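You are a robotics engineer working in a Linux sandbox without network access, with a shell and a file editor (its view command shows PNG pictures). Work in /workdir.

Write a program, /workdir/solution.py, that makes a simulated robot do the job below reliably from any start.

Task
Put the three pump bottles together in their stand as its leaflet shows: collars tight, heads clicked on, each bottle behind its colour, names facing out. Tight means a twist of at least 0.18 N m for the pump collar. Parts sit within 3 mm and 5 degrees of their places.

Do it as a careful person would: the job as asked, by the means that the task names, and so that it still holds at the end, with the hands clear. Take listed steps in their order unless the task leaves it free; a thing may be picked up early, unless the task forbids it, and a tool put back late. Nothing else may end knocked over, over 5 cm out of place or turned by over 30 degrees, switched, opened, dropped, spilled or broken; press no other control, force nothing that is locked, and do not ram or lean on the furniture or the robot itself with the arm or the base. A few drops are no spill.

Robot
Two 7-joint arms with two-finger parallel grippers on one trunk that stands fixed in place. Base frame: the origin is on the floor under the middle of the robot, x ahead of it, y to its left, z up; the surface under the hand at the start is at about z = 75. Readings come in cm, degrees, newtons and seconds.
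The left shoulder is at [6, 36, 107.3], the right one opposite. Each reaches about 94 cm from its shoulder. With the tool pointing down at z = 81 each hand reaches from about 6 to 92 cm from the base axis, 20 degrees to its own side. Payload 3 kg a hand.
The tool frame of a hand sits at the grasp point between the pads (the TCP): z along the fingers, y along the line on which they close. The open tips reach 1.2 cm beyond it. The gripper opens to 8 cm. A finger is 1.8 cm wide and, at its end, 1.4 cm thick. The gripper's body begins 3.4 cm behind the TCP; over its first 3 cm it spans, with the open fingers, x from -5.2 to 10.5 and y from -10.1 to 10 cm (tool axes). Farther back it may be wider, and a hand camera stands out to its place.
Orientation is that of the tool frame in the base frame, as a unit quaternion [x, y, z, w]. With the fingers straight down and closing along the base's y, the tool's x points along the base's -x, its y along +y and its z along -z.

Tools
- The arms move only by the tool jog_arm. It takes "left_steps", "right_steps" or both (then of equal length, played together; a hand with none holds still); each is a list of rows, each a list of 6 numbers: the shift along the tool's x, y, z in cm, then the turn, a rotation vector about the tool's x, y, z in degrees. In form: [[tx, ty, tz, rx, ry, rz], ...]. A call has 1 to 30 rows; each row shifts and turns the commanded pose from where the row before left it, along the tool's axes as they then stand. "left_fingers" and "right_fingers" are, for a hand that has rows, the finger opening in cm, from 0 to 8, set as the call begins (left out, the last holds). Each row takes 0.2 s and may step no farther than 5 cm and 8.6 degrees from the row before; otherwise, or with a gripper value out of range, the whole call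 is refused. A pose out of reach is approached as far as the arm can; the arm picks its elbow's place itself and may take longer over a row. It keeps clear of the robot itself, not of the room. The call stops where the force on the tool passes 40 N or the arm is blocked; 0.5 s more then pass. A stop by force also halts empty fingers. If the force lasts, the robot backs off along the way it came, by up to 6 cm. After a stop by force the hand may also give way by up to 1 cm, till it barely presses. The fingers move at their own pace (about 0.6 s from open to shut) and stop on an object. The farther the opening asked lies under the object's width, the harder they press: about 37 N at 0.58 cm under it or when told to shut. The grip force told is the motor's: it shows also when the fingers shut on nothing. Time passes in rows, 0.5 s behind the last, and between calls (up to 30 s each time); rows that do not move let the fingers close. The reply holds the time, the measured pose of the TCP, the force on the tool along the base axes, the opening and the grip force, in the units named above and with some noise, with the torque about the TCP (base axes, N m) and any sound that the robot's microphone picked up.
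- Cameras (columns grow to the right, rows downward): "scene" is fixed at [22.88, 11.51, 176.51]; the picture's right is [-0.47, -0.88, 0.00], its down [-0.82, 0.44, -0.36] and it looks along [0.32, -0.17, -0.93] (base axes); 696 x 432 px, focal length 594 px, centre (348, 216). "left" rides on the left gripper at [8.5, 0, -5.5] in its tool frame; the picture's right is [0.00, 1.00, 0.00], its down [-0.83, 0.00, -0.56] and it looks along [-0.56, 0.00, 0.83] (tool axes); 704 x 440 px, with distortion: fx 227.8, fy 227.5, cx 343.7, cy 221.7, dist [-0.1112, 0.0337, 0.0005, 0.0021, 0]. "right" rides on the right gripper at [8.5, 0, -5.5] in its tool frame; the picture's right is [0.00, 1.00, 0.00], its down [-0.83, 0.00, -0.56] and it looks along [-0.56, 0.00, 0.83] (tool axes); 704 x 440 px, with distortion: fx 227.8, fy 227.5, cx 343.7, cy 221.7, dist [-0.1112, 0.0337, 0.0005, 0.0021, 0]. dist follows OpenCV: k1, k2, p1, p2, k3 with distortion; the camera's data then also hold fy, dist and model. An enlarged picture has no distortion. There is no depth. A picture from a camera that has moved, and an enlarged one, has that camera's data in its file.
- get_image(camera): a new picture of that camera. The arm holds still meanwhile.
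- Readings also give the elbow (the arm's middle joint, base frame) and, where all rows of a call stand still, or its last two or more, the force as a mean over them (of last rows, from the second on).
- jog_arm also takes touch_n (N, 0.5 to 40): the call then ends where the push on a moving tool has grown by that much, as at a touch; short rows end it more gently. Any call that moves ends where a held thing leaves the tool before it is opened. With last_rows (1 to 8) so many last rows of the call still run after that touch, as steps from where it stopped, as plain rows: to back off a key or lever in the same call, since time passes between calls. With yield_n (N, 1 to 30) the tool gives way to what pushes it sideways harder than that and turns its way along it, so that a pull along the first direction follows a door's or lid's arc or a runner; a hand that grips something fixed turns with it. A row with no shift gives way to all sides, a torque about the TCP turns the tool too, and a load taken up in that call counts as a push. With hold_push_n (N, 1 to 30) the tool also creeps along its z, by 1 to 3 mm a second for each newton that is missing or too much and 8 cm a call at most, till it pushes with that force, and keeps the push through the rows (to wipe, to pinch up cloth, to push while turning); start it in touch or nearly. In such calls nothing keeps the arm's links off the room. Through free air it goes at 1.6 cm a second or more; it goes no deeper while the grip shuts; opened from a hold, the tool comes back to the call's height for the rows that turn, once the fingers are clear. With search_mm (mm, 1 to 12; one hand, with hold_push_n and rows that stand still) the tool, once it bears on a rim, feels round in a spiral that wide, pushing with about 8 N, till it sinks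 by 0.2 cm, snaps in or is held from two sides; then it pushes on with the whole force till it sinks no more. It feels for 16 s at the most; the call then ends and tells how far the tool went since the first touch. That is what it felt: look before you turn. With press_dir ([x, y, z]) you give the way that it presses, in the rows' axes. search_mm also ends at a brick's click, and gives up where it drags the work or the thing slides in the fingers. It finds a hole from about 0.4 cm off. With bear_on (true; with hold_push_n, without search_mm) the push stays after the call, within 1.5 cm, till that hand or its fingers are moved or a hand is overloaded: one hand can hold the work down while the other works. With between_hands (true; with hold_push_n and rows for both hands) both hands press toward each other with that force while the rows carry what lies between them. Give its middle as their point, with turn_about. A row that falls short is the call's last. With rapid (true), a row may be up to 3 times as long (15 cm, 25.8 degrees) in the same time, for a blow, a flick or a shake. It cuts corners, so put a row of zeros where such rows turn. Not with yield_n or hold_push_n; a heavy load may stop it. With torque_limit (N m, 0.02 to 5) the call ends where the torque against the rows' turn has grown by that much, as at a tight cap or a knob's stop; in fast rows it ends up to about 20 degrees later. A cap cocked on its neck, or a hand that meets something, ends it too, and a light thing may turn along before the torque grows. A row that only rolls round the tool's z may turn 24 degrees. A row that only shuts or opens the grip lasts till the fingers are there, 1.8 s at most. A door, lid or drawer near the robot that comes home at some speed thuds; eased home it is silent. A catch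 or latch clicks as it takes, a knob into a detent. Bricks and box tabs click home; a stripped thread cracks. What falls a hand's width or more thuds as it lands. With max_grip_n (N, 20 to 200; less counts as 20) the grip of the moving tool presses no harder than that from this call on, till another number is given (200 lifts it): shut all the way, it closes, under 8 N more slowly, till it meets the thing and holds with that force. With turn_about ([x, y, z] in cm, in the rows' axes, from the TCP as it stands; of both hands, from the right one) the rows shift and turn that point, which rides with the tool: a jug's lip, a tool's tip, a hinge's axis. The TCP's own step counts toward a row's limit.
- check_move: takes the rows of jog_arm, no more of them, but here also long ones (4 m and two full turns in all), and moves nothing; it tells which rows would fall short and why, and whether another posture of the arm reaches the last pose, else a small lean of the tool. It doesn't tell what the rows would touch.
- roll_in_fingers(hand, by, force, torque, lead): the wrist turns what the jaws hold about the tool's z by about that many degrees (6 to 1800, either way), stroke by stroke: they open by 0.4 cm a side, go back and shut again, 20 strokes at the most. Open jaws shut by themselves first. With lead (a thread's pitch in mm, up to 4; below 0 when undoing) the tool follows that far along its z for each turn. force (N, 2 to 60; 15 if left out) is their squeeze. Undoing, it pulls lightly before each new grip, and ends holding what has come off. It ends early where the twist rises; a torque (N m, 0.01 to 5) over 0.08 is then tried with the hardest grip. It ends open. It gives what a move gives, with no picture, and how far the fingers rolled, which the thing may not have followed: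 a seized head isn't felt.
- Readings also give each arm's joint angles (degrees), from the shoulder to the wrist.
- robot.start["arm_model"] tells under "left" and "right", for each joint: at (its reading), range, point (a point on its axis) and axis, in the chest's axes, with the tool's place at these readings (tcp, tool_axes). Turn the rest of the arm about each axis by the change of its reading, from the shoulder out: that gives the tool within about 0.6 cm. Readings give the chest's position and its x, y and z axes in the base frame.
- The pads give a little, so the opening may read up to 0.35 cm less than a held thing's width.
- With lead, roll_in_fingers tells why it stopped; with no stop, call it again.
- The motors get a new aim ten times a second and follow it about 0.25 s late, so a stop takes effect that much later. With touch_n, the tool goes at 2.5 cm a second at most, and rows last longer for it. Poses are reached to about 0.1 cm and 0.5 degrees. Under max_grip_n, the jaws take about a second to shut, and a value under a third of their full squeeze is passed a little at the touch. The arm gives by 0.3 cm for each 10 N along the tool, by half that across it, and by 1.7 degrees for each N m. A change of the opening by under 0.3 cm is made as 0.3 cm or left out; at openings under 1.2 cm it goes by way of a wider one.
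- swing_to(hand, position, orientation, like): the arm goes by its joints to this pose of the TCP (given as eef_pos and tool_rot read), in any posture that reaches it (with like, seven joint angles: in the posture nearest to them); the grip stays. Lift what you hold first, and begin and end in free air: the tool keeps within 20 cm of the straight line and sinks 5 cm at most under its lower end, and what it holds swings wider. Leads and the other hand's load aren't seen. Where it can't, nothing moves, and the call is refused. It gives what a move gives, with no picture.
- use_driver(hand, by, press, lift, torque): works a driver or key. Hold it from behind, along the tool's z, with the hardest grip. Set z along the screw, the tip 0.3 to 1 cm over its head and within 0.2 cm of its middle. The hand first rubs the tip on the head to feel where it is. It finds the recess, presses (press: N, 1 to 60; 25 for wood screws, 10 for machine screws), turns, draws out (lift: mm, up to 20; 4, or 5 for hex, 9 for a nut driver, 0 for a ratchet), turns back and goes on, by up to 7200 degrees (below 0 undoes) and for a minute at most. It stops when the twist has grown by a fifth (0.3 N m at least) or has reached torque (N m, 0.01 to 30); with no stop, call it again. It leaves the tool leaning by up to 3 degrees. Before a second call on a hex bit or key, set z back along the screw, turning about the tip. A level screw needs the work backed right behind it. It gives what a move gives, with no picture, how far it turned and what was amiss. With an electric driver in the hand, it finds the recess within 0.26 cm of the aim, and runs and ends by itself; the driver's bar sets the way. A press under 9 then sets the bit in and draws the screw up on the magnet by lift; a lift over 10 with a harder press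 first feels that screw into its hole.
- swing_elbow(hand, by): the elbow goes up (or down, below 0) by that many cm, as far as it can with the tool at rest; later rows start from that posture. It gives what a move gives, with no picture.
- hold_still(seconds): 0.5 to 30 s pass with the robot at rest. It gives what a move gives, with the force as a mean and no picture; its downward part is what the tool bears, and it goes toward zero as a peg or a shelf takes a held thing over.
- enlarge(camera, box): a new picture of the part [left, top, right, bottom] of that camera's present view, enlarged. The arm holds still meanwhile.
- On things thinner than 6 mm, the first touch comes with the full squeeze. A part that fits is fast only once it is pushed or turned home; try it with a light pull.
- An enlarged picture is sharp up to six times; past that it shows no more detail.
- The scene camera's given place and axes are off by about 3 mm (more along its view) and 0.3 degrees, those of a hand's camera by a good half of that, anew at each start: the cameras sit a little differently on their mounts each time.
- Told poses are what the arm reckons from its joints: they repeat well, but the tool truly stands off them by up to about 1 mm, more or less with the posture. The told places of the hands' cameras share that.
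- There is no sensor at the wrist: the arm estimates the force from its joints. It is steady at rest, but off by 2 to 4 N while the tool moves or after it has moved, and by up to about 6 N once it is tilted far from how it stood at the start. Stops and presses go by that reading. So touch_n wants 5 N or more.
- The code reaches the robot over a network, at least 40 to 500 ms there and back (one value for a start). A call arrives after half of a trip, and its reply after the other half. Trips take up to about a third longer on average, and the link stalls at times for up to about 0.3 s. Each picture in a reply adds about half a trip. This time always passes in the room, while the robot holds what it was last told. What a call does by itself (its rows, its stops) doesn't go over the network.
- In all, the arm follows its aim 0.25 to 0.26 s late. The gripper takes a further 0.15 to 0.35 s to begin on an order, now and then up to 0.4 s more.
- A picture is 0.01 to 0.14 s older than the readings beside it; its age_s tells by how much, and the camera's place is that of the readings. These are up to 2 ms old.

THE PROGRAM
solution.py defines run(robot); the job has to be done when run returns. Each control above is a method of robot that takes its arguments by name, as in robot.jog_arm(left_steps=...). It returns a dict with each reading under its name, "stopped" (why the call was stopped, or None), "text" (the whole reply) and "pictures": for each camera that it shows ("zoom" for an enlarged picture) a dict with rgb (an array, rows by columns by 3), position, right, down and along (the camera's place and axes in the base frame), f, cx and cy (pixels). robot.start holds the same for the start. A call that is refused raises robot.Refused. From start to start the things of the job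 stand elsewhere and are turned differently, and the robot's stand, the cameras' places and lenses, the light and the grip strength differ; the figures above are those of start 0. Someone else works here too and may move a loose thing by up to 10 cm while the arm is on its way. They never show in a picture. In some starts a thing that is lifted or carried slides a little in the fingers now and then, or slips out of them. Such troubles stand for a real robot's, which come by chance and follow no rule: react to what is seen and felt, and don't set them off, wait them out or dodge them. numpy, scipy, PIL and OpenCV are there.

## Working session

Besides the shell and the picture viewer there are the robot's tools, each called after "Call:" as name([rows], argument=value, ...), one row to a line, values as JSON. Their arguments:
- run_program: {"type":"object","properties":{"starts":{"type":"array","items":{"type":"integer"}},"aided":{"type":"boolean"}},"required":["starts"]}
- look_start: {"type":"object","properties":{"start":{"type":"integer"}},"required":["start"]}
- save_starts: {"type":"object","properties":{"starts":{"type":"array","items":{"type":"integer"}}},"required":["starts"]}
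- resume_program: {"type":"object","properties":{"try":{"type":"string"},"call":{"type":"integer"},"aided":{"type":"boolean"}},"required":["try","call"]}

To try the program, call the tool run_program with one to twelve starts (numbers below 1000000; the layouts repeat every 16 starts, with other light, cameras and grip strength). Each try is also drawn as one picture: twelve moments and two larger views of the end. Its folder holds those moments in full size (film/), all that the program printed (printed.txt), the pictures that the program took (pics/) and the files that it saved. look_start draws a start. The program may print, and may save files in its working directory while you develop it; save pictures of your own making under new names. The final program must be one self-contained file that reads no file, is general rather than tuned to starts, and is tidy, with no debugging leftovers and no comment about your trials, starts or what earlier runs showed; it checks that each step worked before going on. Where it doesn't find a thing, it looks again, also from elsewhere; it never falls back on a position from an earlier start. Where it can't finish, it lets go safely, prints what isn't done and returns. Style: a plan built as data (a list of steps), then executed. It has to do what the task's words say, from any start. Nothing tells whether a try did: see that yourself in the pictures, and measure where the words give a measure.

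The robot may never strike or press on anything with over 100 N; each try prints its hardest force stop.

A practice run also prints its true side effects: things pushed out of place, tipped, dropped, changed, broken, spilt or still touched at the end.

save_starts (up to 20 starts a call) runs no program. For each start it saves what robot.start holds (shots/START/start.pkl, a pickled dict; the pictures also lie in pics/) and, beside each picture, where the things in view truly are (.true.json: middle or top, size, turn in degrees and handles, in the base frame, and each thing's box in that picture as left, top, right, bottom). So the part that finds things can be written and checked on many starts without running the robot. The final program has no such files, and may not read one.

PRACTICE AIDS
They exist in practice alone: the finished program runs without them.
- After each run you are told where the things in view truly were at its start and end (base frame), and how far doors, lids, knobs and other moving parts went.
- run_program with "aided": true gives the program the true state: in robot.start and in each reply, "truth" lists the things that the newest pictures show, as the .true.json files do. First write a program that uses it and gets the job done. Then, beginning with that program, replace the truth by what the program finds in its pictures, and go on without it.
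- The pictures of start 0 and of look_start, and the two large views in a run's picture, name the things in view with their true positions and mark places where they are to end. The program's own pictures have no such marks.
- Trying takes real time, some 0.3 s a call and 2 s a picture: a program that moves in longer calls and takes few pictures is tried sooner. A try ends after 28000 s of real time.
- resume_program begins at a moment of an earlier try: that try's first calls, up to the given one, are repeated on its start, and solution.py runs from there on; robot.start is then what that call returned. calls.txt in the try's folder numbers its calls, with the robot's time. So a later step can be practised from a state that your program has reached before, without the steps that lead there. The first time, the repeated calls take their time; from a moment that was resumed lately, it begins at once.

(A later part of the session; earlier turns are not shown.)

```bash
cd /workdir; wc -l src/*.py; cat src/10_geometry.py src/20_models.py
```

```text
  209 src/10_geometry.py
   75 src/20_models.py
  235 src/30_vision.py
  101 src/40_kinds.py
  151 src/50_search.py
  149 src/60_arm.py
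  135 src/65_plan.py
  222 src/70_routes.py
  444 src/80_job.py
 1721 total
import copy
import math
from contextlib import suppress
from dataclasses import dataclass
from functools import cached_property, lru_cache
from itertools import islice, product

import cv2
import numpy as np
from scipy.ndimage import map_coordinates
from scipy.spatial import ConvexHull
from scipy.spatial.transform import Rotation

X, Y, Z = np.eye(3)


# ---------------------------------------------------------------- poses

def unit(v):
    v = np.asarray(v, float)
    return v / np.maximum(np.linalg.norm(v, axis=-1, keepdims=True), 1e-12)


def turn(axis, degrees):
    return Rotation.from_rotvec(math.radians(degrees) * unit(axis)).as_matrix()


def wrap(degrees, period=360.0):
    return (degrees + period / 2) % period - period / 2


def angle_between(a, b):
    return math.degrees(math.acos(np.clip(unit(a) @ unit(b), -1, 1)))


class Pose:
    """A place p and an orientation R; poses chain with @."""

    def __init__(self, p=(0, 0, 0), R=None):
        self.p = np.array(p, float)
        self.R = np.eye(3) if R is None else np.array(R, float)

    def __matmul__(self, other):
        return Pose(self.p + self.R @ other.p, self.R @ other.R)

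    def __call__(self, points):
        return np.asarray(points, float) @ self.R.T + self.p

    def inverse(self):
        return Pose(-self.R.T @ self.p, self.R.T)

    def shifted(self, by):
        return Pose(self.p + by, self.R)

    def turned(self, axis, degrees, about=None):
        about = self.p if about is None else about
        Q = turn(axis, degrees)
        return Pose(about + Q @ (self.p - about), Q @ self.R)

    def toward(self, other, share):
        swing = Rotation.from_matrix(self.R.T @ other.R).as_rotvec()
        return Pose(self.p + share * (other.p - self.p), self.R @ Rotation.from_rotvec(share * swing).as_matrix())

    def gap(self, other):
        """Distance in cm and angle in degrees to another pose."""
        cosine = (np.trace(self.R.T @ other.R) - 1) / 2
        return float(np.linalg.norm(other.p - self.p)), math.degrees(math.acos(np.clip(cosine, -1, 1)))

    @property
    def yaw(self):
        return math.degrees(math.atan2(self.R[1, 0] - self.R[0, 1], self.R[0, 0] + self.R[1, 1]))

    @property
    def lean(self):
        return angle_between(self.R[:, 2], Z)


# ---------------------------------------------------------------- shapes

def ring(a, b, r, z, x=0.0, y=0.0):
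    """A level rectangle of half sizes a, b with corners rounded by r."""
    steps = 1 if r == 0 else 10
    points = []
    for quarter, (sx, sy) in enumerate(((1, 1), (-1, 1), (-1, -1), (1, -1))):
        for t in (quarter + np.linspace(0, 1, steps + 1)[:steps + (r > 0)]) * math.pi / 2:
            points.append((x + sx * (a - r) + r * math.cos(t), y + sy * (b - r) + r * math.sin(t), z))
    points = np.array(points)
    return points[np.linalg.norm(points - np.roll(points, 1, 0), axis=1) > 1e-6]


def disc(r, z):
    return ring(r, r, r, z)


def along(corners, spacing):
    """Evenly spaced points on an open polyline, with their directions."""
    lengths = np.linalg.norm(np.diff(corners, axis=0), axis=1)
    ends = np.cumsum(lengths)
    count = max(1, round(ends[-1] / spacing))
    s = (np.arange(count) + 0.5) * ends[-1] / count
    i = np.searchsorted(ends, s)
    directions = (corners[i + 1] - corners[i]) / lengths[i, None]
    return corners[i + 1] - directions * (ends[i] - s)[:, None], directions


class Solid:
    """The convex hull of some rings; those named in `creases` show as edges even inside the outline."""

    def __init__(self, *rings, creases=None):
        self.rings = rings
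        self.creases = range(len(rings)) if creases is None else creases
        self.points = np.vstack(rings)
        self.ring_of = np.concatenate([np.full(len(r), k) for k, r in enumerate(rings)])
        self.planes = np.unique(ConvexHull(self.points).equations.round(6), axis=0)

    def outside(self, points):
        """About how far each point lies outside (below zero: inside)."""
        return (points @ self.planes[:, :3].T + self.planes[:, 3]).max(axis=1)

    def crossing(self, points, directions, grow):
        """Where rays enter and leave the solid, grown by a skin."""
        height = points @ self.planes[:, :3].T + self.planes[:, 3] - grow
        rate = directions @ self.planes[:, :3].T
        t = -height / np.where(np.abs(rate) < 1e-9, 1e-9, rate)
        entering = rate <= -1e-9
        return np.maximum(np.where(entering, t, 0).max(axis=1), 0), np.where(entering, np.inf, t).min(axis=1)


def box(x0, x1, y0, y1, z0, z1, r=0.0, creases=None):
    middle = ((x0 + x1) / 2, (y0 + y1) / 2)
    return Solid(*(ring((x1 - x0) / 2, (y1 - y0) / 2, r, z, *middle) for z in (z0, z1)), creases=creases)


def lathe(*profile, creases=None):
    return Solid(*(disc(r, z) for r, z in profile), creases=creases)


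class Shape:
    """Convex solids less convex holes, with printed lines (marks) on them."""

    def __init__(self, solids, holes=(), marks=()):
        self.solids, self.holes, self.marks = list(solids), list(holes), list(marks)
        self.points = np.vstack([s.points for s in self.solids] + self.marks)
        self.low, self.high = self.points.min(axis=0), self.points.max(axis=0)
        self.middle = (self.low + self.high) / 2
        self.radius = float(np.linalg.norm(self.points - self.middle, axis=1).max())

    def hides(self, points, eye):
        """Which points the shape hides from an eye (all in the shape's frame)."""
        directions = unit(eye - points)
        hidden = np.zeros(len(points), bool)
        if not np.any(np.linalg.norm(np.cross(self.middle - points, directions), axis=1) < self.radius):
            return hidden
        holes = [h.crossing(points, directions, 0.03) for h in self.holes]
        for solid in self.solids:
            enter, leave = solid.crossing(points, directions, -0.012)
            blocked = leave > enter + 0.01
            for hole_enter, hole_leave in holes:
                blocked &= ~((hole_enter <= enter + 1e-6) & (hole_leave >= leave))
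            hidden |= blocked
        return hidden

    def outside(self, points):
        distance = np.min([s.outside(points) for s in self.solids], axis=0)
        for hole in self.holes:
            distance = np.maximum(distance, -hole.outside(points))
        return distance

    @cached_property
    def skin(self):
        """Points spread over the sides, for clearance tests."""
        spacing, layers = 0.5 + self.radius / 25, []
        for solid in self.solids:
            for a, b in zip(solid.rings, solid.rings[1:]):
                count = math.ceil(np.linalg.norm(a - b, axis=1).max() / spacing)
                for share in np.linspace(0, 1, count + 1):
                    between = a + share * (b - a)
                    layers.append(along(np.vstack([between, between[:1]]), spacing)[0])
                    if len(a) == 4:
                        layers.append(between)
        return np.vstack(layers)

    @cached_property
    def filled(self):
        return Shape(self.solids)

    def nearest(self, points, enough):
        points = points[np.all((points > self.low - enough) & (points < self.high + enough), axis=1)]
        return min(self.outside(points).min(), enough) if len(points) else enough


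class Obstacles:
    """Bodies, each a (shape, pose) pair, to keep clear of."""

    def __init__(self, bodies):
        self.bodies = [(shape, pose.inverse(), pose(shape.skin)) for shape, pose in bodies]
        self.low, self.high = (np.array([end(skin, axis=0) for _, _, skin in self.bodies]) for end in (np.min, np.max))

    def clearance(self, bodies, enough):
        """About the least distance to some other bodies, if it is less than enough."""
        for shape, pose in bodies:
            skin, back = pose(shape.skin), pose.inverse()
            apart = np.maximum(self.low - skin.max(axis=0), skin.min(axis=0) - self.high).max(axis=1)
            for k in np.flatnonzero(apart < enough):
                other, other_back, other_skin = self.bodies[k]
                enough = other.nearest(other_back(skin), shape.nearest(back(other_skin), enough))
                if enough < 0:
                    return enough
        return enough


# ---------------------------------------------------------------- what the things look like (cm)

def pillar(r, x, y, z0, z1, creases=()):
    return Solid(ring(r, r, r, z0, x, y), ring(r, r, r, z1, x, y), creases=creases)


def upright_face(x, half_width, z0, z1):
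    return np.array([[x, half_width, z1], [x, -half_width, z1], [x, -half_width, z0], [x, half_width, z0]])


PITCH = 7.5
TABLE_LEVEL = 75.0
BOARD_THICKNESS = 1.2

# The kit's board has its origin in the middle of its top, x away from the robot.
SLAB = Shape([box(-16, 16, -40, 40, -BOARD_THICKNESS, 0, creases=[1])])
RACKS = [box(9.3, 11.7, -33.55, -16.45, 0, 5), box(-6.3, -3.7, 16.2, 33.8, 0, 1.1, creases=[1])]
BOARD = Shape(SLAB.solids + RACKS, [pillar(0.72, -5, 25 + k * PITCH, 0, 1.1, creases=[1]) for k in (-1, 0, 1)])
FIXTURES = [Shape([solid]) for solid in RACKS + [box(-13.4, -12.25, 18, 32, 0, 0.8), box(-11.75, -10.6, 18, 32, 0, 0.8)]
            + [pillar(0.35, x, y + k * PITCH, 0, 0.9) for x, y in ((1.5, 25), (-7, -25)) for k in (-1, 0, 1)]]
TABLE = Shape([box(-21, 21, -65, 65, -6, -BOARD_THICKNESS)])
# The space in which parts are looked for.
AIR = Shape([box(-20.5, 21, -60, 60, -BOARD_THICKNESS, 0), box(0, 16, -40, 40, 0, 19)])
# The leaflet, and room for whatever else stands behind the board.
BACKDROP = Shape([Solid(upright_face(17, 21.5, -2, -1) + 4.3 * Y, upright_face(32, 21.5, -2, 25.5) + 4.3 * Y),
                  box(20, 60, -65, 26, -2, 6), box(29, 60, -65, 26, -2, 20)])

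# The stand has its origin under the middle pocket, x to its back.
STAND = Shape([box(-8.94, 3.55, -11.48, 11.48, 0, 2.34, r=0.76), box(-3.29, 3.53, -11.45, 11.45, 2.33, 3.5, creases=[1])],
              [box(-2.72, 2.72, k * PITCH - 2.72, k * PITCH + 2.72, 0.8, 3.5, creases=[1]) for k in (-1, 0, 1)]
              + [box(-6.76, -3.79, -9.67, 9.67, 1.6, 2.34, creases=[1]), box(-8.0, -7.52, -10.13, 10.13, 1.6, 2.34, creases=[1])])

# Parts have their origin in the middle of their foot, and their front toward -x.
BOTTLE = Shape([Solid(ring(2.4, 2.4, 1.1, 0), ring(2.6, 2.6, 1.2, 0.3), ring(2.6, 2.6, 1.2, 9.9), ring(2.1, 2.1, 0.95, 10.7), creases=[3]),
                lathe((1.36, 10.7), (1.36, 12.15), (1.25, 12.4), creases=[2])], [lathe((1.1, 0.8), (1.1, 12.4), creases=[1])])
CHAMBER = Shape([lathe((0.3, 0), (0.3, 7.3), creases=[]), lathe((0.3, 7.3), (0.975, 8.25), (0.975, 12.6), creases=[2]),
                 lathe((1.31, 11.4), (1.31, 11.6), creases=[1])], [lathe((0.82, 8.4), (0.82, 12.6), creases=[1])])
SPRING = Shape([lathe((0.62, 0), (0.62, 3.0), creases=[])])
PISTON = Shape([lathe((0.69, 0), (0.69, 1.1), creases=[1]), lathe((0.4, 1.1), (0.4, 4.05), (0.28, 4.2), creases=[])])
COLLAR = Shape([lathe((1.76, 0), (1.76, 1.75)), lathe((1.32, 1.75), (1.32, 2.65), (1.18, 2.8), creases=[1])],
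               [lathe((0.47, 2.4), (0.47, 2.8), creases=[1]), lathe((1.42, 0), (1.42, 1.4), creases=[0])])
HEAD = Shape([lathe((0.875, 0), (0.875, 1.1), creases=[]), lathe((1.3, 1.1), (1.3, 1.95), (1.15, 2.1), creases=[0, 2]),
              Solid(upright_face(-1.1, 0.5, 1.15, 2.0), upright_face(-4.0, 0.35, 1.2, 1.75), creases=[1])])
TRAY = Shape([box(-1.4, 1.4, -9.5, 9.5, 0, 1.7, r=0.45, creases=[1])], [box(-1.28, 1.28, -9.38, 9.38, 0.2, 1.7, creases=[])])
STRIP = Shape([box(-0.2, 0.2, -10, 10, 0, 2.8)])


# The hand, in its tool frame.
@lru_cache(maxsize=None)
def fingers_at(opening):
    solids = []
    for side in (1, -1):
        def section(half_width, thickness, z):
            return ring(half_width, thickness / 2, 0, z, 0, side * (opening + thickness) / 2)
        solids += [Solid(section(0.9, 1.55, -0.6), section(0.9, 1.45, 1.25)),
                   Solid(section(0.95, 1.7, -0.6), section(1.05, 2.65, -2.3), section(1.05, 2.65, -3.4))]
    return Shape(solids)


PALM = Shape([Solid(ring(1.9, 10.2, 0, -3.4), ring(2.7, 10.3, 0, -7), ring(2.7, 10.3, 0, -10.5)),
              box(-5.4, -2, -4.5, 4.5, -8, -4.2), box(-4.6, 4.6, -10, 10, -16, -10.5)])
CAMERA_HOUSING = Shape([box(6.5, 10.6, -1.6, 1.6, -8.5, -4.85), box(2.5, 9, -2, 2, -11, -7.5)])
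# Around the flange's axis, x pointing to the forearm.
WRIST = Shape([box(-6, 16, -8, 8, -27, -15, r=5)])


def finger_lines(opening):
    """The sharp lines of its own hand that a hand camera sees."""
    lines = [np.array([[1.92, -2, -3.5], [1.92, 2, -3.5]])]
    for side in (1, -1):
        lines += [np.array([[0.89, side * (opening / 2 + 0.95), z] for z in (-0.5, 0.9)]),
                  np.array([[0.89, side * (opening / 2 + y), 1.02] for y in (0.15, 1.3)])]
    return Shape([], marks=lines)
```

```bash
cd /workdir; cat src/30_vision.py src/40_kinds.py
```

```text
# ---------------------------------------------------------------- pictures and model fitting

# An enlarged picture draws things a little smaller than its stated focal length says.
FOCAL_SCALE = 0.994


def camera_of(picture):
    u, _, v = np.linalg.svd(np.column_stack([picture[k] for k in ("right", "down", "along")]))
    return Pose(picture["position"], u @ v)


class View:
    """An undistorted picture with its camera's pose; `screens` are the bodies that block the sight."""

    def __init__(self, picture, camera, screens=()):
        self.rgb = np.asarray(picture["rgb"], np.float32)
        self.camera = camera
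        self.f = FOCAL_SCALE * picture["f"]
        self.centre = np.array([picture["cx"], picture["cy"]], float) - 0.5
        self.size = np.array(self.rgb.shape[1::-1])
        self.screens = list(screens)
        self._smooth, self._tensor = {}, {}

    def behind(self, bodies):
        view = copy.copy(self)
        view.screens = self.screens + list(bodies)
        return view

    def project(self, points):
        local = (np.asarray(points, float) - self.camera.p) @ self.camera.R
        return local[..., :2] / np.maximum(local[..., 2:], 0.5) * self.f + self.centre

    def scale(self, point):
        """Pixels per cm at a point."""
        return self.f / max((point - self.camera.p) @ self.camera.R[:, 2], 1.0)

    def shows(self, points, border=3):
        pixels = self.project(points)
        seen = np.all((pixels >= border) & (pixels <= self.size - 1 - border), axis=-1)
        seen &= (points - self.camera.p) @ self.camera.R[:, 2] > 1
        for shape, pose in self.screens:
            back = pose.inverse()
            seen &= ~shape.hides(back(points), back(self.camera.p))
        return seen

    def smooth(self, blur):
        if blur not in self._smooth:
            self._smooth[blur] = cv2.GaussianBlur(self.rgb, (0, 0), blur)
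        return self._smooth[blur]

    def colours(self, pixels, blur=1.0):
        image, where = self.smooth(blur), np.moveaxis(np.asarray(pixels)[..., ::-1], -1, 0)
        return np.stack([map_coordinates(image[..., c], where, order=1, mode="nearest") for c in range(3)], axis=-1)

    def tensor(self, blur):
        """Per pixel, the three terms that give the squared relative contrast in any direction."""
        if blur not in self._tensor:
            image = self.smooth(blur)
            level = (image.mean(axis=2, keepdims=True) + 25) * 8 / math.hypot(blur, 1)
            gx, gy = (cv2.Sobel(image, cv2.CV_32F, *d) / level for d in ((1, 0), (0, 1)))
            self._tensor[blur] = np.stack([(gx * gx).mean(2), (gx * gy).mean(2), (gy * gy).mean(2)], axis=-1)
        return self._tensor[blur]

    def mask(self, bodies):
        mask = np.zeros(self.size[::-1], np.uint8)
        for points in (pose(solid.points) for shape, pose in bodies for solid in shape.solids):
            points = points[(points - self.camera.p) @ self.camera.R[:, 2] > 0.5]
            if len(points) > 2:
                cv2.fillConvexPoly(mask, cv2.convexHull((self.project(points) * 16).round().astype(np.int32)), 1, shift=4)
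        return mask

    @cached_property
    def tints(self):
        """Per pixel: lightness, blueness and greenness."""
        red, green, blue = np.moveaxis(np.log(self.smooth(1.0) + 4), -1, 0)
        return np.dstack([(red + green + blue) / 3, blue - red, green - (red + blue) / 2])

    def sample(self, image, points):
        """The values of an image at the pixels of points; NaN outside the picture."""
        columns, rows = np.moveaxis(self.project(points).round().astype(int), -1, 0)
        inside = (columns >= 0) & (columns < self.size[0]) & (rows >= 0) & (rows < self.size[1])
        values = image[rows * inside, columns * inside]
        values[~inside] = np.nan
        return values


@dataclass
class Edges:
    """Sample points on the edges of a shape that a view should show."""
    local: np.ndarray
    pixels: np.ndarray
    normals: np.ndarray
    outline: np.ndarray


def edges_of(shape, pose, view, spacing=6.0):
    spacing = max(spacing / view.scale(pose(shape.middle)), shape.radius / 90)
    lines = list(shape.marks)
    for solid in shape.solids + shape.holes:
        lines += [np.vstack([solid.rings[k], solid.rings[k][:1]]) for k in solid.creases]
    for solid in shape.solids:
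        hull = cv2.convexHull(view.project(pose(solid.points)).astype(np.float32), returnPoints=False)[:, 0]
        chain = []
        for a, b in zip(hull, np.roll(hull, -1)):
            if solid.ring_of[a] != solid.ring_of[b] or solid.ring_of[a] not in solid.creases:
                chain += [b] if chain else [a, b]
            elif chain:
                lines.append(solid.points[chain])
                chain = []
        if chain:
            lines.append(solid.points[chain])
    local, directions = (np.vstack(part) for part in zip(*(along(line, spacing) for line in lines)))
    keep = view.shows(pose(local)) & ~shape.hides(local, pose.inverse()(view.camera.p))
    local, directions = local[keep], directions[keep]
    pixels = view.project(pose(local))
    tangents = unit(view.project(pose(local + 0.01 * directions)) - pixels)
    normals = tangents[:, ::-1] * (1, -1)
    mask = view.mask([(shape, pose)])
    ahead, behind = (mask[tuple((pixels + s * normals).round().astype(int).clip(0, view.size - 1).T[::-1])] for s in (2.5, -2.5))
    normals[ahead > behind] *= -1
    return Edges(local, pixels, normals, ahead != behind)


def contrast(view, pixels, normals, blur):
    """How clearly, from 0 to 1, the picture has an edge of the given direction at each pixel."""
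    columns, rows = (np.clip(pixels[..., k].round().astype(int), 0, view.size[k] - 1) for k in (0, 1))
    xx, xy, yy = np.moveaxis(view.tensor(blur)[rows, columns], -1, 0)
    nx, ny = normals[..., 0], normals[..., 1]
    across = np.maximum(xx * nx * nx + 2 * xy * nx * ny + yy * ny * ny, 0)
    strength = np.maximum(np.sqrt(across) - 1.5 * np.sqrt(np.maximum(xx + yy - across, 0)), 0)
    return strength / (strength + 0.04)


def edge_scores(shape, pose, shifts, views, blur):
    """The edge support of a pose after each of many small shifts."""
    total, weight = np.zeros(len(shifts)), 1e-6
    for view in views:
        edges = edges_of(shape, pose, view, spacing=3.0 * blur)
        every = len(edges.local) // 200 + 1
        weights = np.where(edges.outline[::every], 1.0, 0.6)
        pixels = view.project(pose(edges.local[::every]) + shifts[:, None])
        total += contrast(view, pixels, edges.normals[::every], blur) @ weights
        weight += weights.sum()
    return total / weight


def find_edges(view, edges, reach):
    """Along each normal, the offset in pixels of the most likely edge, and its clarity."""
    blur = 1.0 if reach < 7 else 2.0
    steps = np.arange(-math.ceil(reach) - 2, math.ceil(reach) + 3.0)
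    tangents = edges.normals[:, ::-1] * (1, -1)
    line = edges.pixels[:, None] + steps[:, None] * edges.normals[:, None]
    profile = np.mean([view.colours(line + s * tangents[:, None], blur) for s in (-1.5, 0, 1.5)], axis=0)
    slope = np.sqrt(((profile[:, 2:] - profile[:, :-2]) ** 2).mean(axis=2)) / 2
    left, middle, right = slope[:, :-2], slope[:, 1:-1], slope[:, 2:]
    peaks = np.where((middle >= left) & (middle > right), middle, 0)
    best = (peaks * np.exp(-(steps[2:-2] / reach) ** 2)).argmax(axis=1)
    a, b, c, peak = (part[np.arange(len(best)), best] for part in (left, middle, right, peaks))
    offsets = steps[2:-2][best] + np.clip(0.5 * (a - c) / np.minimum(a - 2 * b + c, -1e-6), -0.5, 0.5)
    strength = np.maximum(peak * math.hypot(blur, 1) - 0.8, 0) / (profile.mean(axis=(1, 2)) + 25)
    return offsets, strength / (strength + 0.04)


def twisted(pose, twist, frame):
    """The pose shifted (cm) and turned (degrees) along the axes of a frame, about its origin."""
    return frame @ Pose(twist[:3], Rotation.from_rotvec(np.radians(twist[3:])).as_matrix()) @ frame.inverse() @ pose


def edge_slopes(view, points, normals, frame):
    """Pixels that edge points move along their normals for each cm and degree of a twist."""
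    local = (points - view.camera.p) @ view.camera.R
    depth = local[:, 2:]
    pull = np.hstack([normals, -(normals * local[:, :2]).sum(axis=1, keepdims=True) / depth]) * view.f / depth
    pull = pull @ view.camera.R.T
    return np.hstack([pull @ frame.R, np.radians(np.cross(points - frame.p, pull)) @ frame.R])


def refine(shape, pose, views, spread, frame=None, reaches=(8, 5, 3, 2.5, 2.5)):
    """Fit a pose to the edges in views; `spread` tells how far it may be off in the six ways of `frame`.

    A seventh unknown lets the whole outline swell a little, so that this isn't taken for a change of distance.
    """
    frame = frame or Pose(pose(shape.middle), pose.R)
    stiffness = np.diag(1 / np.maximum([*spread, 0.015], 1e-4) ** 2)
    start, twist = pose, np.zeros(7)
    for reach in reaches:
        slopes, offsets, clarity = [], [], []
        for view in views:
            edges = edges_of(shape, pose, view)
            if len(edges.local):
                offset, clear = find_edges(view, edges, reach)
                swell = edges.outline * view.scale(pose(shape.middle))
                slopes.append(np.column_stack([edge_slopes(view, pose(edges.local), edges.normals, frame), swell]))
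                offsets.append(offset - swell * twist[6])
                clarity.append(clear)
        if not slopes:
            break
        slopes, offsets, clarity = np.vstack(slopes), np.concatenate(offsets), np.concatenate(clarity)
        step = np.zeros(7)
        for _ in range(4):
            weights = 0.2 * clarity / (1 + ((offsets - slopes @ step) / (0.35 * reach)) ** 2)
            weighted = slopes.T * weights
            step = np.linalg.solve(weighted @ slopes + stiffness, weighted @ offsets - stiffness @ twist)
        twist += step
        pose = twisted(start, twist[:6], frame)
    return pose


def support(shape, pose, views):
    """The share of a shape's edges (of its outline, mostly) that the views bear out."""
    total, weight = 0.0, 1e-6
    for view in views:
        edges = edges_of(shape, pose, view)
        if len(edges.local):
            slack = max(1.0, 0.03 * view.scale(pose(shape.middle)))
            clear = np.max([contrast(view, edges.pixels + s * slack * edges.normals, edges.normals, 1.0)
                            for s in (-1, -0.5, 0, 0.5, 1)], axis=0)
            weights = np.where(edges.outline, 1.0, 0.4)
            total += np.clip(clear / 0.5, 0, 1) @ weights
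            weight += weights.sum()
    return total / weight


def locate(shape, poses, views, reach, spread):
    """Fit a shape near one of some poses, each of which may be off by `reach` cm along the three axes."""
    scale = max(view.scale(poses[0](shape.middle)) for view in views)
    blur = float(np.clip(round(max(reach) * scale / 12), 1, 4))
    step = max(1.3 * blur / scale, max(reach) / 15)
    shifts = step * np.array(list(product(*(range(-round(r / step), round(r / step) + 1) for r in reach))))
    scores = np.array([edge_scores(shape, pose, shifts, views, blur) for pose in poses])
    scores *= 1 - 0.1 * np.linalg.norm(shifts, axis=1) / max(reach)
    which, shift = np.unravel_index(scores.argmax(), scores.shape)
    return refine(shape, poses[which].shifted(shifts[shift]), views, spread, reaches=(3 + 3 * blur, 3 + blur, 3, 2.5))


# ---------------------------------------------------------------- the kinds of parts

# Lightness, blueness and greenness against the board's wood: means, then spreads.
PAINTS = {"board": ((0.0, 0.0, 0.0), (0.35, 0.08, 0.022)),
          "shade": ((-0.6, 0.03, 0.0), (0.3, 0.13, 0.035)),
          "table": ((-0.4, -0.4, 0.08), (0.4, 0.2, 0.06)),
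          "holder": ((-0.1, 0.0, -0.08), (0.35, 0.12, 0.03)),
          "dark": ((-0.9, 0.45, -0.08), (0.4, 0.2, 0.05)),
          "grey": ((-0.1, 0.45, -0.07), (0.35, 0.13, 0.03)),
          "white": ((0.7, 0.42, -0.06), (0.35, 0.13, 0.03)),
          "amber": ((-0.5, -1.35, 0.56), (0.35, 0.45, 0.2)),
          "cream": ((0.05, -0.08, 0.085), (0.35, 0.11, 0.028)),
          "blue": ((-0.8, 0.65, -0.29), (0.4, 0.3, 0.09)),
          "teal": ((-0.4, 1.0, 0.28), (0.4, 0.3, 0.12))}

DOWN = np.diag([-1.0, 1.0, -1.0])


def hand_at(place, yaw=0.0, tilt=0.0):
    """A tool pose: fingers down and camera toward the robot, then tilted (camera up) and turned."""
    return Pose(place, turn(Z, yaw) @ DOWN @ turn(Y, tilt))


@dataclass(frozen=True, eq=False)
class Grip:
    """A tool pose in a part's frame. Grips that cost 3 or more serve only to stand a fallen part up."""
    tool: Pose
    width: float
    cost: float

    def fits(self, opening):
        return max(self.width - 0.45, 0.07) < opening < self.width + 0.3


def grips_across(width, level, spins=(0,), tilts=(0,), cost=0.0):
    """Grips across a part's axis that bring the lowest corner of the fingers down to a level."""
    grips = []
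    for spin, tilt in product(spins, tilts):
        lean = math.radians(tilt)
        corner = 0.65 * abs(math.cos(lean)) + 0.9 * abs(math.sin(lean))
        for back in (0.0, 0.3, 0.6) if tilt else (0.0,):
            pads = hand_at((0, 0, level + corner), spin, tilt) @ Pose((0, 0, -0.6))
            aside = turn(Z, spin) @ X * math.copysign(back, tilt)
            grips.append(Grip(pads.shifted(aside), width, cost + abs(tilt) / 30 + back))
    return grips


def grips_on_wall(width, x, y, z, tilts):
    """Grips on a long wall near its ends, with the wrist leaning out beyond that end."""
    return [Grip(hand_at((x, end * y, z), 90 * end, tilt), width, abs(tilt - tilts[0]) / 10)
            for end in (1, -1) for tilt in tilts]


@dataclass(frozen=True, eq=False)
class Kind:
    """`period` is the turn about its axis after which it is the same; `rests` are the ways it can lie, best first."""
    name: str
    shape: Shape
    paints: tuple
    period: float
    rests: tuple
    grips: tuple = ()
    stands: bool = True     # whether it can stand upright by itself

    @property
    def round(self):
        return self.period < 30

    def likenesses(self, pose):
        return [pose @ Pose(R=turn(Z, spin)) for spin in np.arange(0, 360, self.period)]


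def tipped(axis, *angles):
    return tuple(turn(axis, angle) for angle in angles)


SLANTS = (0, 15, -15, 30, -30, 45, -45, 55, -55)
ALL_ROUND = tuple(range(-165, 181, 15))
BOTTLE_GRIPS = (*grips_across(2.72, 11.05, range(0, 90, 15), SLANTS[:5]), *grips_across(5.2, 7.5, tilts=SLANTS, cost=3))

STAND_KIND = Kind("stand", STAND, ("grey", "white"), 360, tipped(Y, 0))
AMBER, CREAM, BLUE = (Kind(f"{paint} bottle", BOTTLE, (paint,), 90, tipped(Y, 0, 90), BOTTLE_GRIPS)
                      for paint in ("amber", "cream", "blue"))
CHAMBER_KIND = Kind("chamber", CHAMBER, ("white", "grey"), 15, tipped(Y, 0, 85, 30, 60),
                    (*grips_across(1.95, 11.75, tilts=SLANTS), *grips_across(1.95, 9.2, tilts=ALL_ROUND, cost=3)), stands=False)
SPRING_KIND = Kind("spring", SPRING, ("dark", "grey"), 15, tipped(Y, 0, 90, 30, 60), grips_across(1.24, 1.75, tilts=SLANTS))
PISTON_KIND = Kind("piston", PISTON, ("teal",), 15, tipped(Y, 0, 95, 30, 60, 180),
                   (*grips_across(0.8, 2.5, tilts=SLANTS), *grips_across(1.38, 0.1, tilts=ALL_ROUND, cost=3)))
COLLAR_KIND = Kind("collar", COLLAR, ("dark", "grey"), 15, tipped(Y, 0, 90, 180),
                   (*grips_across(3.5, 1.1), *grips_across(3.5, 0.3, tilts=ALL_ROUND, cost=3)))
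HEAD_KIND = Kind("head", HEAD, ("dark", "grey"), 360, tipped(Y, 0, -20, 180) + tipped(X, 90, -90),
                 (*grips_across(2.6, 0.85, (0, 180)), *grips_across(2.6, 0.85, (30, -30, 150, -150), cost=0.5),
                  *grips_across(2.6, 0.6, tilts=ALL_ROUND, cost=3)))
TRAY_KIND = Kind("drip tray", TRAY, ("white", "grey"), 180, tipped(Y, 0, 25, 90),
                 grips_on_wall(0.2, -1.33, 8.76, 2.4, (55, 50, 60)))
STRIP_KIND = Kind("name strip", STRIP, ("white", "grey"), 360, tipped(Y, 0, 90),
                  grips_on_wall(0.4, 0, 9.3, 3.5, (50, 45, 55)))
KIT = (STAND_KIND, AMBER, BLUE, CREAM, TRAY_KIND, STRIP_KIND,
       *3 * [CHAMBER_KIND], *3 * [PISTON_KIND], *3 * [COLLAR_KIND], *3 * [HEAD_KIND], *3 * [SPRING_KIND])
```

```bash
cd /workdir; cat src/60_arm.py src/65_plan.py
```

```text
# ---------------------------------------------------------------- one arm

class Trouble(Exception):
    """Something did not go as planned."""


def heading(tool):
    return Pose(R=tool.R @ DOWN).yaw


class Arm:
    def __init__(self, robot, side):
        self.robot, self.side, self.sign = robot, side, 1 if side == "left" else -1
        self.shoulder = np.add(robot.start["chest position"], robot.start["arm_model"][side]["point"][0])
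        self.lens = robot.start["pictures"][side]
        self.rest = hand_at((42, 52 * self.sign, 110))
        self.held, self.hold, self.calibrated = None, None, False
        self.read(robot.start)
        self.aim = self.pose
        self.mount = self.pose.inverse() @ camera_of(self.lens)

    def read(self, reply):
        self.pose = Pose(reply[f"{self.side}_eef_pos"], Rotation.from_quat(reply[f"{self.side}_tool_rot"]).as_matrix())
        self.force, self.torque = (np.array(reply[f"{self.side}_{name}"]) for name in ("wrist_force", "torque"))
        self.opening, self.text = reply[f"{self.side}_grip_width"], reply["text"]
        self.gripping = reply[f"{self.side}_finger_force"] > 5
        if "left the tool" in (reply["stopped"] or ""):
            self.held = None
        return reply["stopped"]

    # ---- what it can reach and what room it takes

    def bearing(self, tool):
        """The heading at which the wrist's roll is in the middle of its range."""
        reach = tool.p - self.shoulder
        return math.degrees(math.atan2(reach[1], reach[0])) - 45 * self.sign

    def strain(self, tool):
        """How awkward a tool pose is; infinite if out of reach."""
        axis = tool.R[:, 2]
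        flange = tool.p - 21 * axis - self.shoulder
        stretch = math.hypot(flange @ axis, np.linalg.norm(flange - (flange @ axis) * axis) - 8.8)
        roll = abs(wrap(heading(tool) - self.bearing(tool)))
        if stretch > 71.2 or roll > 145 or axis[2] > -0.42:
            return math.inf
        return abs(heading(tool)) / 240 + max(roll - 100, 0) / 45 + max(stretch - 66, 0) / 5 + max(-self.sign * tool.p[1], 0) / 60

    def bodies(self, tool, opening, load=None):
        """The hand and wrist at a tool pose, with a load given as a shape and its pose in the tool frame."""
        inward = tool.inverse()(self.shoulder)
        wrist = tool @ Pose(R=turn(Z, math.degrees(math.atan2(inward[1], inward[0]))))
        bodies = [(fingers_at(round(opening, 1)), tool), (PALM, tool), (CAMERA_HOUSING, tool), (WRIST, wrist)]
        return bodies + ([(load[0], tool @ load[1])] if load else [])

    @property
    def load(self):
        return self.held and (self.held.kind.shape, self.hold)

    def can_follow(self, poses):
        reply = self.robot.check_move(**{f"{self.side}_steps": self.rows(poses, math.inf)})
        if "fall short" in reply["text"]:
            trace("check_move", self.side, reply["text"][:300])
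            return False
        return True

    # ---- moving

    def rows(self, poses, pace):
        """Rows from the present aim through some poses, none longer than `pace` cm."""
        rows, last = [], self.aim
        for pose in poses:
            distance, angle = last.gap(pose)
            count = max(1, math.ceil(distance / pace), math.ceil(angle / (4 + pace)))
            for k in range(count):
                rows.append(last.toward(pose, k / count).inverse() @ last.toward(pose, (k + 1) / count))
            last = pose
        return [[*row.p.tolist(), *Rotation.from_matrix(row.R).as_rotvec(degrees=True).tolist()] for row in rows]

    def go(self, *poses, pace=4.5, fingers=None, touch=None):
        """Move through some poses. Tells whether a touch of so many newtons ended the move."""
        rows, options = self.rows(poses, pace), {f"{self.side}_fingers": fingers, "touch_n": touch}
        options = {name: value for name, value in options.items() if value is not None}
        for first in range(0, len(rows), 30):
            stop = self.read(self.robot.jog_arm(**{f"{self.side}_steps": rows[first:first + 30]}, **options))
            if stop:
                trace("stop", self.side, stop[:90], self.pose.p, "for", poses[-1].p, self.force)
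                self.aim = self.pose
                if touch and "force on the tool changed" in stop:
                    return True
                raise Trouble(f"the {self.side} arm stopped: {stop}")
        self.aim = poses[-1]
        if not touch and self.pose.gap(self.aim)[0] > 1.5:
            self.aim = self.pose
            raise Trouble(f"the {self.side} arm fell short")
        return False

    def settle(self, goal, point=(0, 0, 0), pace=1.0):
        """Bring the tool to a pose, and a point that rides with it to within the arm's play."""
        self.go(goal, goal, pace=pace)
        for _ in range(4):
            miss = goal(point) - self.pose(point)
            if np.linalg.norm(miss[:2]) < 0.035 and abs(miss[2]) < 0.07 and self.pose.gap(goal)[1] < 0.6:
                break
            self.aim = self.pose.toward(goal, 0.25)
            self.go(goal, goal)
        trace("settled", _, goal(point) - self.pose(point), self.pose.gap(goal)[1])

    def set_fingers(self, opening):
        self.go(self.aim, fingers=opening)

    # ---- looking

    def enlarge(self, box):
        picture = self.robot.enlarge(camera=self.side, box=[round(v) for v in box])["pictures"]["zoom"]
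        return View(picture, self.pose @ self.mount, self.bodies(self.pose, self.opening)[:2])

    def look_at(self, points):
        """An enlarged picture that holds some points."""
        local = (self.pose @ self.mount).inverse()(points)
        flat = (local[:, :2] / np.maximum(local[:, 2:], 1)).clip(-1.7, 1.7)
        square = (flat ** 2).sum(axis=1, keepdims=True)
        k1, k2 = self.lens.get("dist", (0, 0))[:2]
        pixels = flat * (1 + k1 * square + k2 * square ** 2) * self.lens["f"] + (self.lens["cx"], self.lens["cy"])
        size = np.array(self.lens["rgb"].shape[1::-1])
        half = size / 2 * np.clip(((np.ptp(pixels, axis=0) + 30) / size).max(), 0.2, 1)
        middle = np.clip((pixels.min(axis=0) + pixels.max(axis=0)) / 2, half, size - half)
        return self.enlarge([*(middle - half), *(middle + half)])

    def own(self, view):
        """A view of this hand's camera in the tool frame."""
        view = copy.copy(view)
        view.camera, view.screens = self.mount, [(shape, Pose()) for shape, _ in view.screens[:2]]
        return view

    def calibrate(self):
        """Find from the picture of the open fingers how the camera sits on the hand. Tells how well that went."""
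        lines = finger_lines(self.opening)
        view = self.own(self.look_at(self.pose(np.vstack([1.35 * lines.points, lines.points]))))
        view.screens = []
        shifts = np.array(list(product(np.arange(-0.6, 0.61, 0.05), repeat=3)))
        pose = Pose(shifts[edge_scores(lines, Pose(), shifts, [view], 2.0).argmax()])
        pose = refine(lines, pose, [view], (0.3, 0.3, 0.3, 0, 0, 0.3), frame=self.mount, reaches=(5, 3, 2.5, 2.5))
        quality = support(lines, pose, [view])
        trace("calibrated", self.side, pose, quality)
        if quality > 0.7:
            self.mount = pose.inverse() @ self.mount
        return quality > 0.7


# ---------------------------------------------------------------- the plan

@dataclass(frozen=True, eq=False)
class Step:
    """One part and its seat in the stand's frame. All heights are of the part's foot over that seat."""
    kind: Kind
    seat: tuple
    rim: float              # where it meets what it goes into
    hosts: tuple = ()       # what guides it, in turn; the stand if nothing else
    stop: float = 0.0       # where plain lowering ends
    fall: float = 0.0       # from where it may drop home, if the fingers can't follow
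    finish: str = None      # what makes it fast

    def __str__(self):
        slot = {PITCH: " (left)", 0: " (middle)", -PITCH: " (right)"}[self.seat[1]] if self.hosts else ""
        return f"{self.finish or 'put in'} the {self.kind.name}{slot}"


SLOTS = ((AMBER, PITCH), (CREAM, 0), (BLUE, -PITCH))

# In the order of the leaflet.
PLAN = [
    *(Step(bottle, (0, y, 0.8), rim=2.7) for bottle, y in SLOTS),
    *(Step(CHAMBER_KIND, (0, y, 1.8), rim=11.4, hosts=(bottle,)) for bottle, y in SLOTS),
    *(Step(SPRING_KIND, (0, y, 10.2), rim=4.2, hosts=(CHAMBER_KIND,), fall=3.6) for _, y in SLOTS),
    *(Step(PISTON_KIND, (0, y, 13.2), rim=1.2, hosts=(CHAMBER_KIND,)) for _, y in SLOTS),
    *(Step(COLLAR_KIND, (0, y, 12.0), rim=5.4, hosts=(PISTON_KIND, bottle), stop=0.6, finish="tighten") for bottle, y in SLOTS),
    *(Step(HEAD_KIND, (0, y, 16.35), rim=1.05, hosts=(PISTON_KIND, COLLAR_KIND), stop=1.0, finish="click on") for _, y in SLOTS),
    Step(TRAY_KIND, (-5.28, 0, 1.6), rim=0.75),
    Step(STRIP_KIND, (-7.76, 0, 1.6), rim=0.75, fall=0.3),
]


# ---------------------------------------------------------------- what is known of the table

@dataclass(eq=False)
class Thing:
    kind: Kind
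    pose: Pose = None       # None while it is in a hand or lost

    @property
    def body(self):
        return self.kind.shape, self.pose

    @property
    def middle(self):
        return self.pose(self.kind.shape.middle)

    @property
    def points(self):
        return self.pose(self.kind.shape.points)

    @property
    def top(self):
        return self.pose(self.kind.shape.high[2] * Z)


def tidied(kind, pose):
    """The same pose, upright if it nearly is; a round thing is spun so that its y is level."""
    if pose.lean < 5:
        R = turn(Z, 0 if kind.round else pose.yaw)
    elif kind.round and pose.lean < 175:
        level = unit(np.cross(Z, pose.R[:, 2]))
        R = np.column_stack([np.cross(level, pose.R[:, 2]), level, pose.R[:, 2]])
    else:
        R = DOWN if kind.round else pose.R
    return Pose(pose(kind.shape.middle) - R @ kind.shape.middle, R)


class Bench:
    def __init__(self):
        self.board = None
        self.things = [Thing(kind) for kind in KIT]
        self.stand = self.things[0]
        self.placed = {}
        self.refuted = {kind: [] for kind in KIT}

    def loose(self, kind=None):
        return [thing for thing in self.things[1:] if thing not in self.placed.values() and kind in (None, thing.kind)]

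    def bodies(self, but=()):
        return [thing.body for thing in self.things if thing.pose and thing not in but]

    def fixtures(self):
        return [(shape, self.board) for shape in FIXTURES]

    def furniture(self):
        return self.fixtures() + [(shape, self.board) for shape in (SLAB, TABLE, BACKDROP)]

    def hosts(self, step):
        slot = {thing.kind: thing for other, thing in self.placed.items() if other.seat[:2] == step.seat[:2]}
        return [slot[kind] for kind in step.hosts] or [self.stand]

    def seat(self, step, host=None):
        """Where a step's part belongs: by the stand, or under the top of a host as that really stands."""
        seat = self.stand.pose @ Pose(step.seat)
        if host in (None, self.stand):
            return seat
        own = next(other for other, thing in self.placed.items() if thing is host)
        return Pose(host.top + (step.seat[2] - own.seat[2] - host.kind.shape.high[2]) * Z, seat.R)

    def move(self, thing, pose):
        """Note a thing's new pose; the stand takes along what is in it."""
        if thing is self.stand and thing.pose:
            for part in self.placed.values():
                part.pose = pose @ thing.pose.inverse() @ part.pose
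        thing.pose = pose

    def lose(self, thing):
        """Note that a thing is not where it was believed to be."""
        self.refuted[thing.kind].append(thing.pose)
        thing.pose = None
        self.placed = {step: other for step, other in self.placed.items() if other is not thing}

    def update(self, views):
        """Check in wide pictures that the loose things are where they were, and search for those that are not."""
        self.board = refine(BOARD, self.board, views, (0.3, 0.3, 0.3, 0, 0, 0.5), reaches=(4, 3, 2.5))
        search = Search(views, self.board)
        rating, pose = search.confirm(STAND_KIND, self.stand.pose, [], self.bodies([self.stand])) if self.stand.pose else (0, None)
        if rating < 0.35:
            (rating, pose), = search.find(STAND_KIND, 1, [], [])
        if rating < 0.25:
            return
        self.move(self.stand, tidied(STAND_KIND, pose))
        for thing in self.loose():
            if thing.pose:
                rating, pose = search.confirm(thing.kind, thing.pose, [self.stand.body], self.bodies([self.stand, thing]))
                thing.pose = tidied(thing.kind, pose) if rating > 0.3 else None
        for kind in dict.fromkeys(KIT[1:]):
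            lost = [thing for thing in self.loose(kind) if not thing.pose]
            found = search.find(kind, len(lost), [self.stand.body], self.bodies([self.stand]), self.refuted[kind]) if lost else []
            for thing, (rating, pose) in zip(lost, found):
                thing.pose = tidied(kind, pose) if rating > 0.2 else None
```

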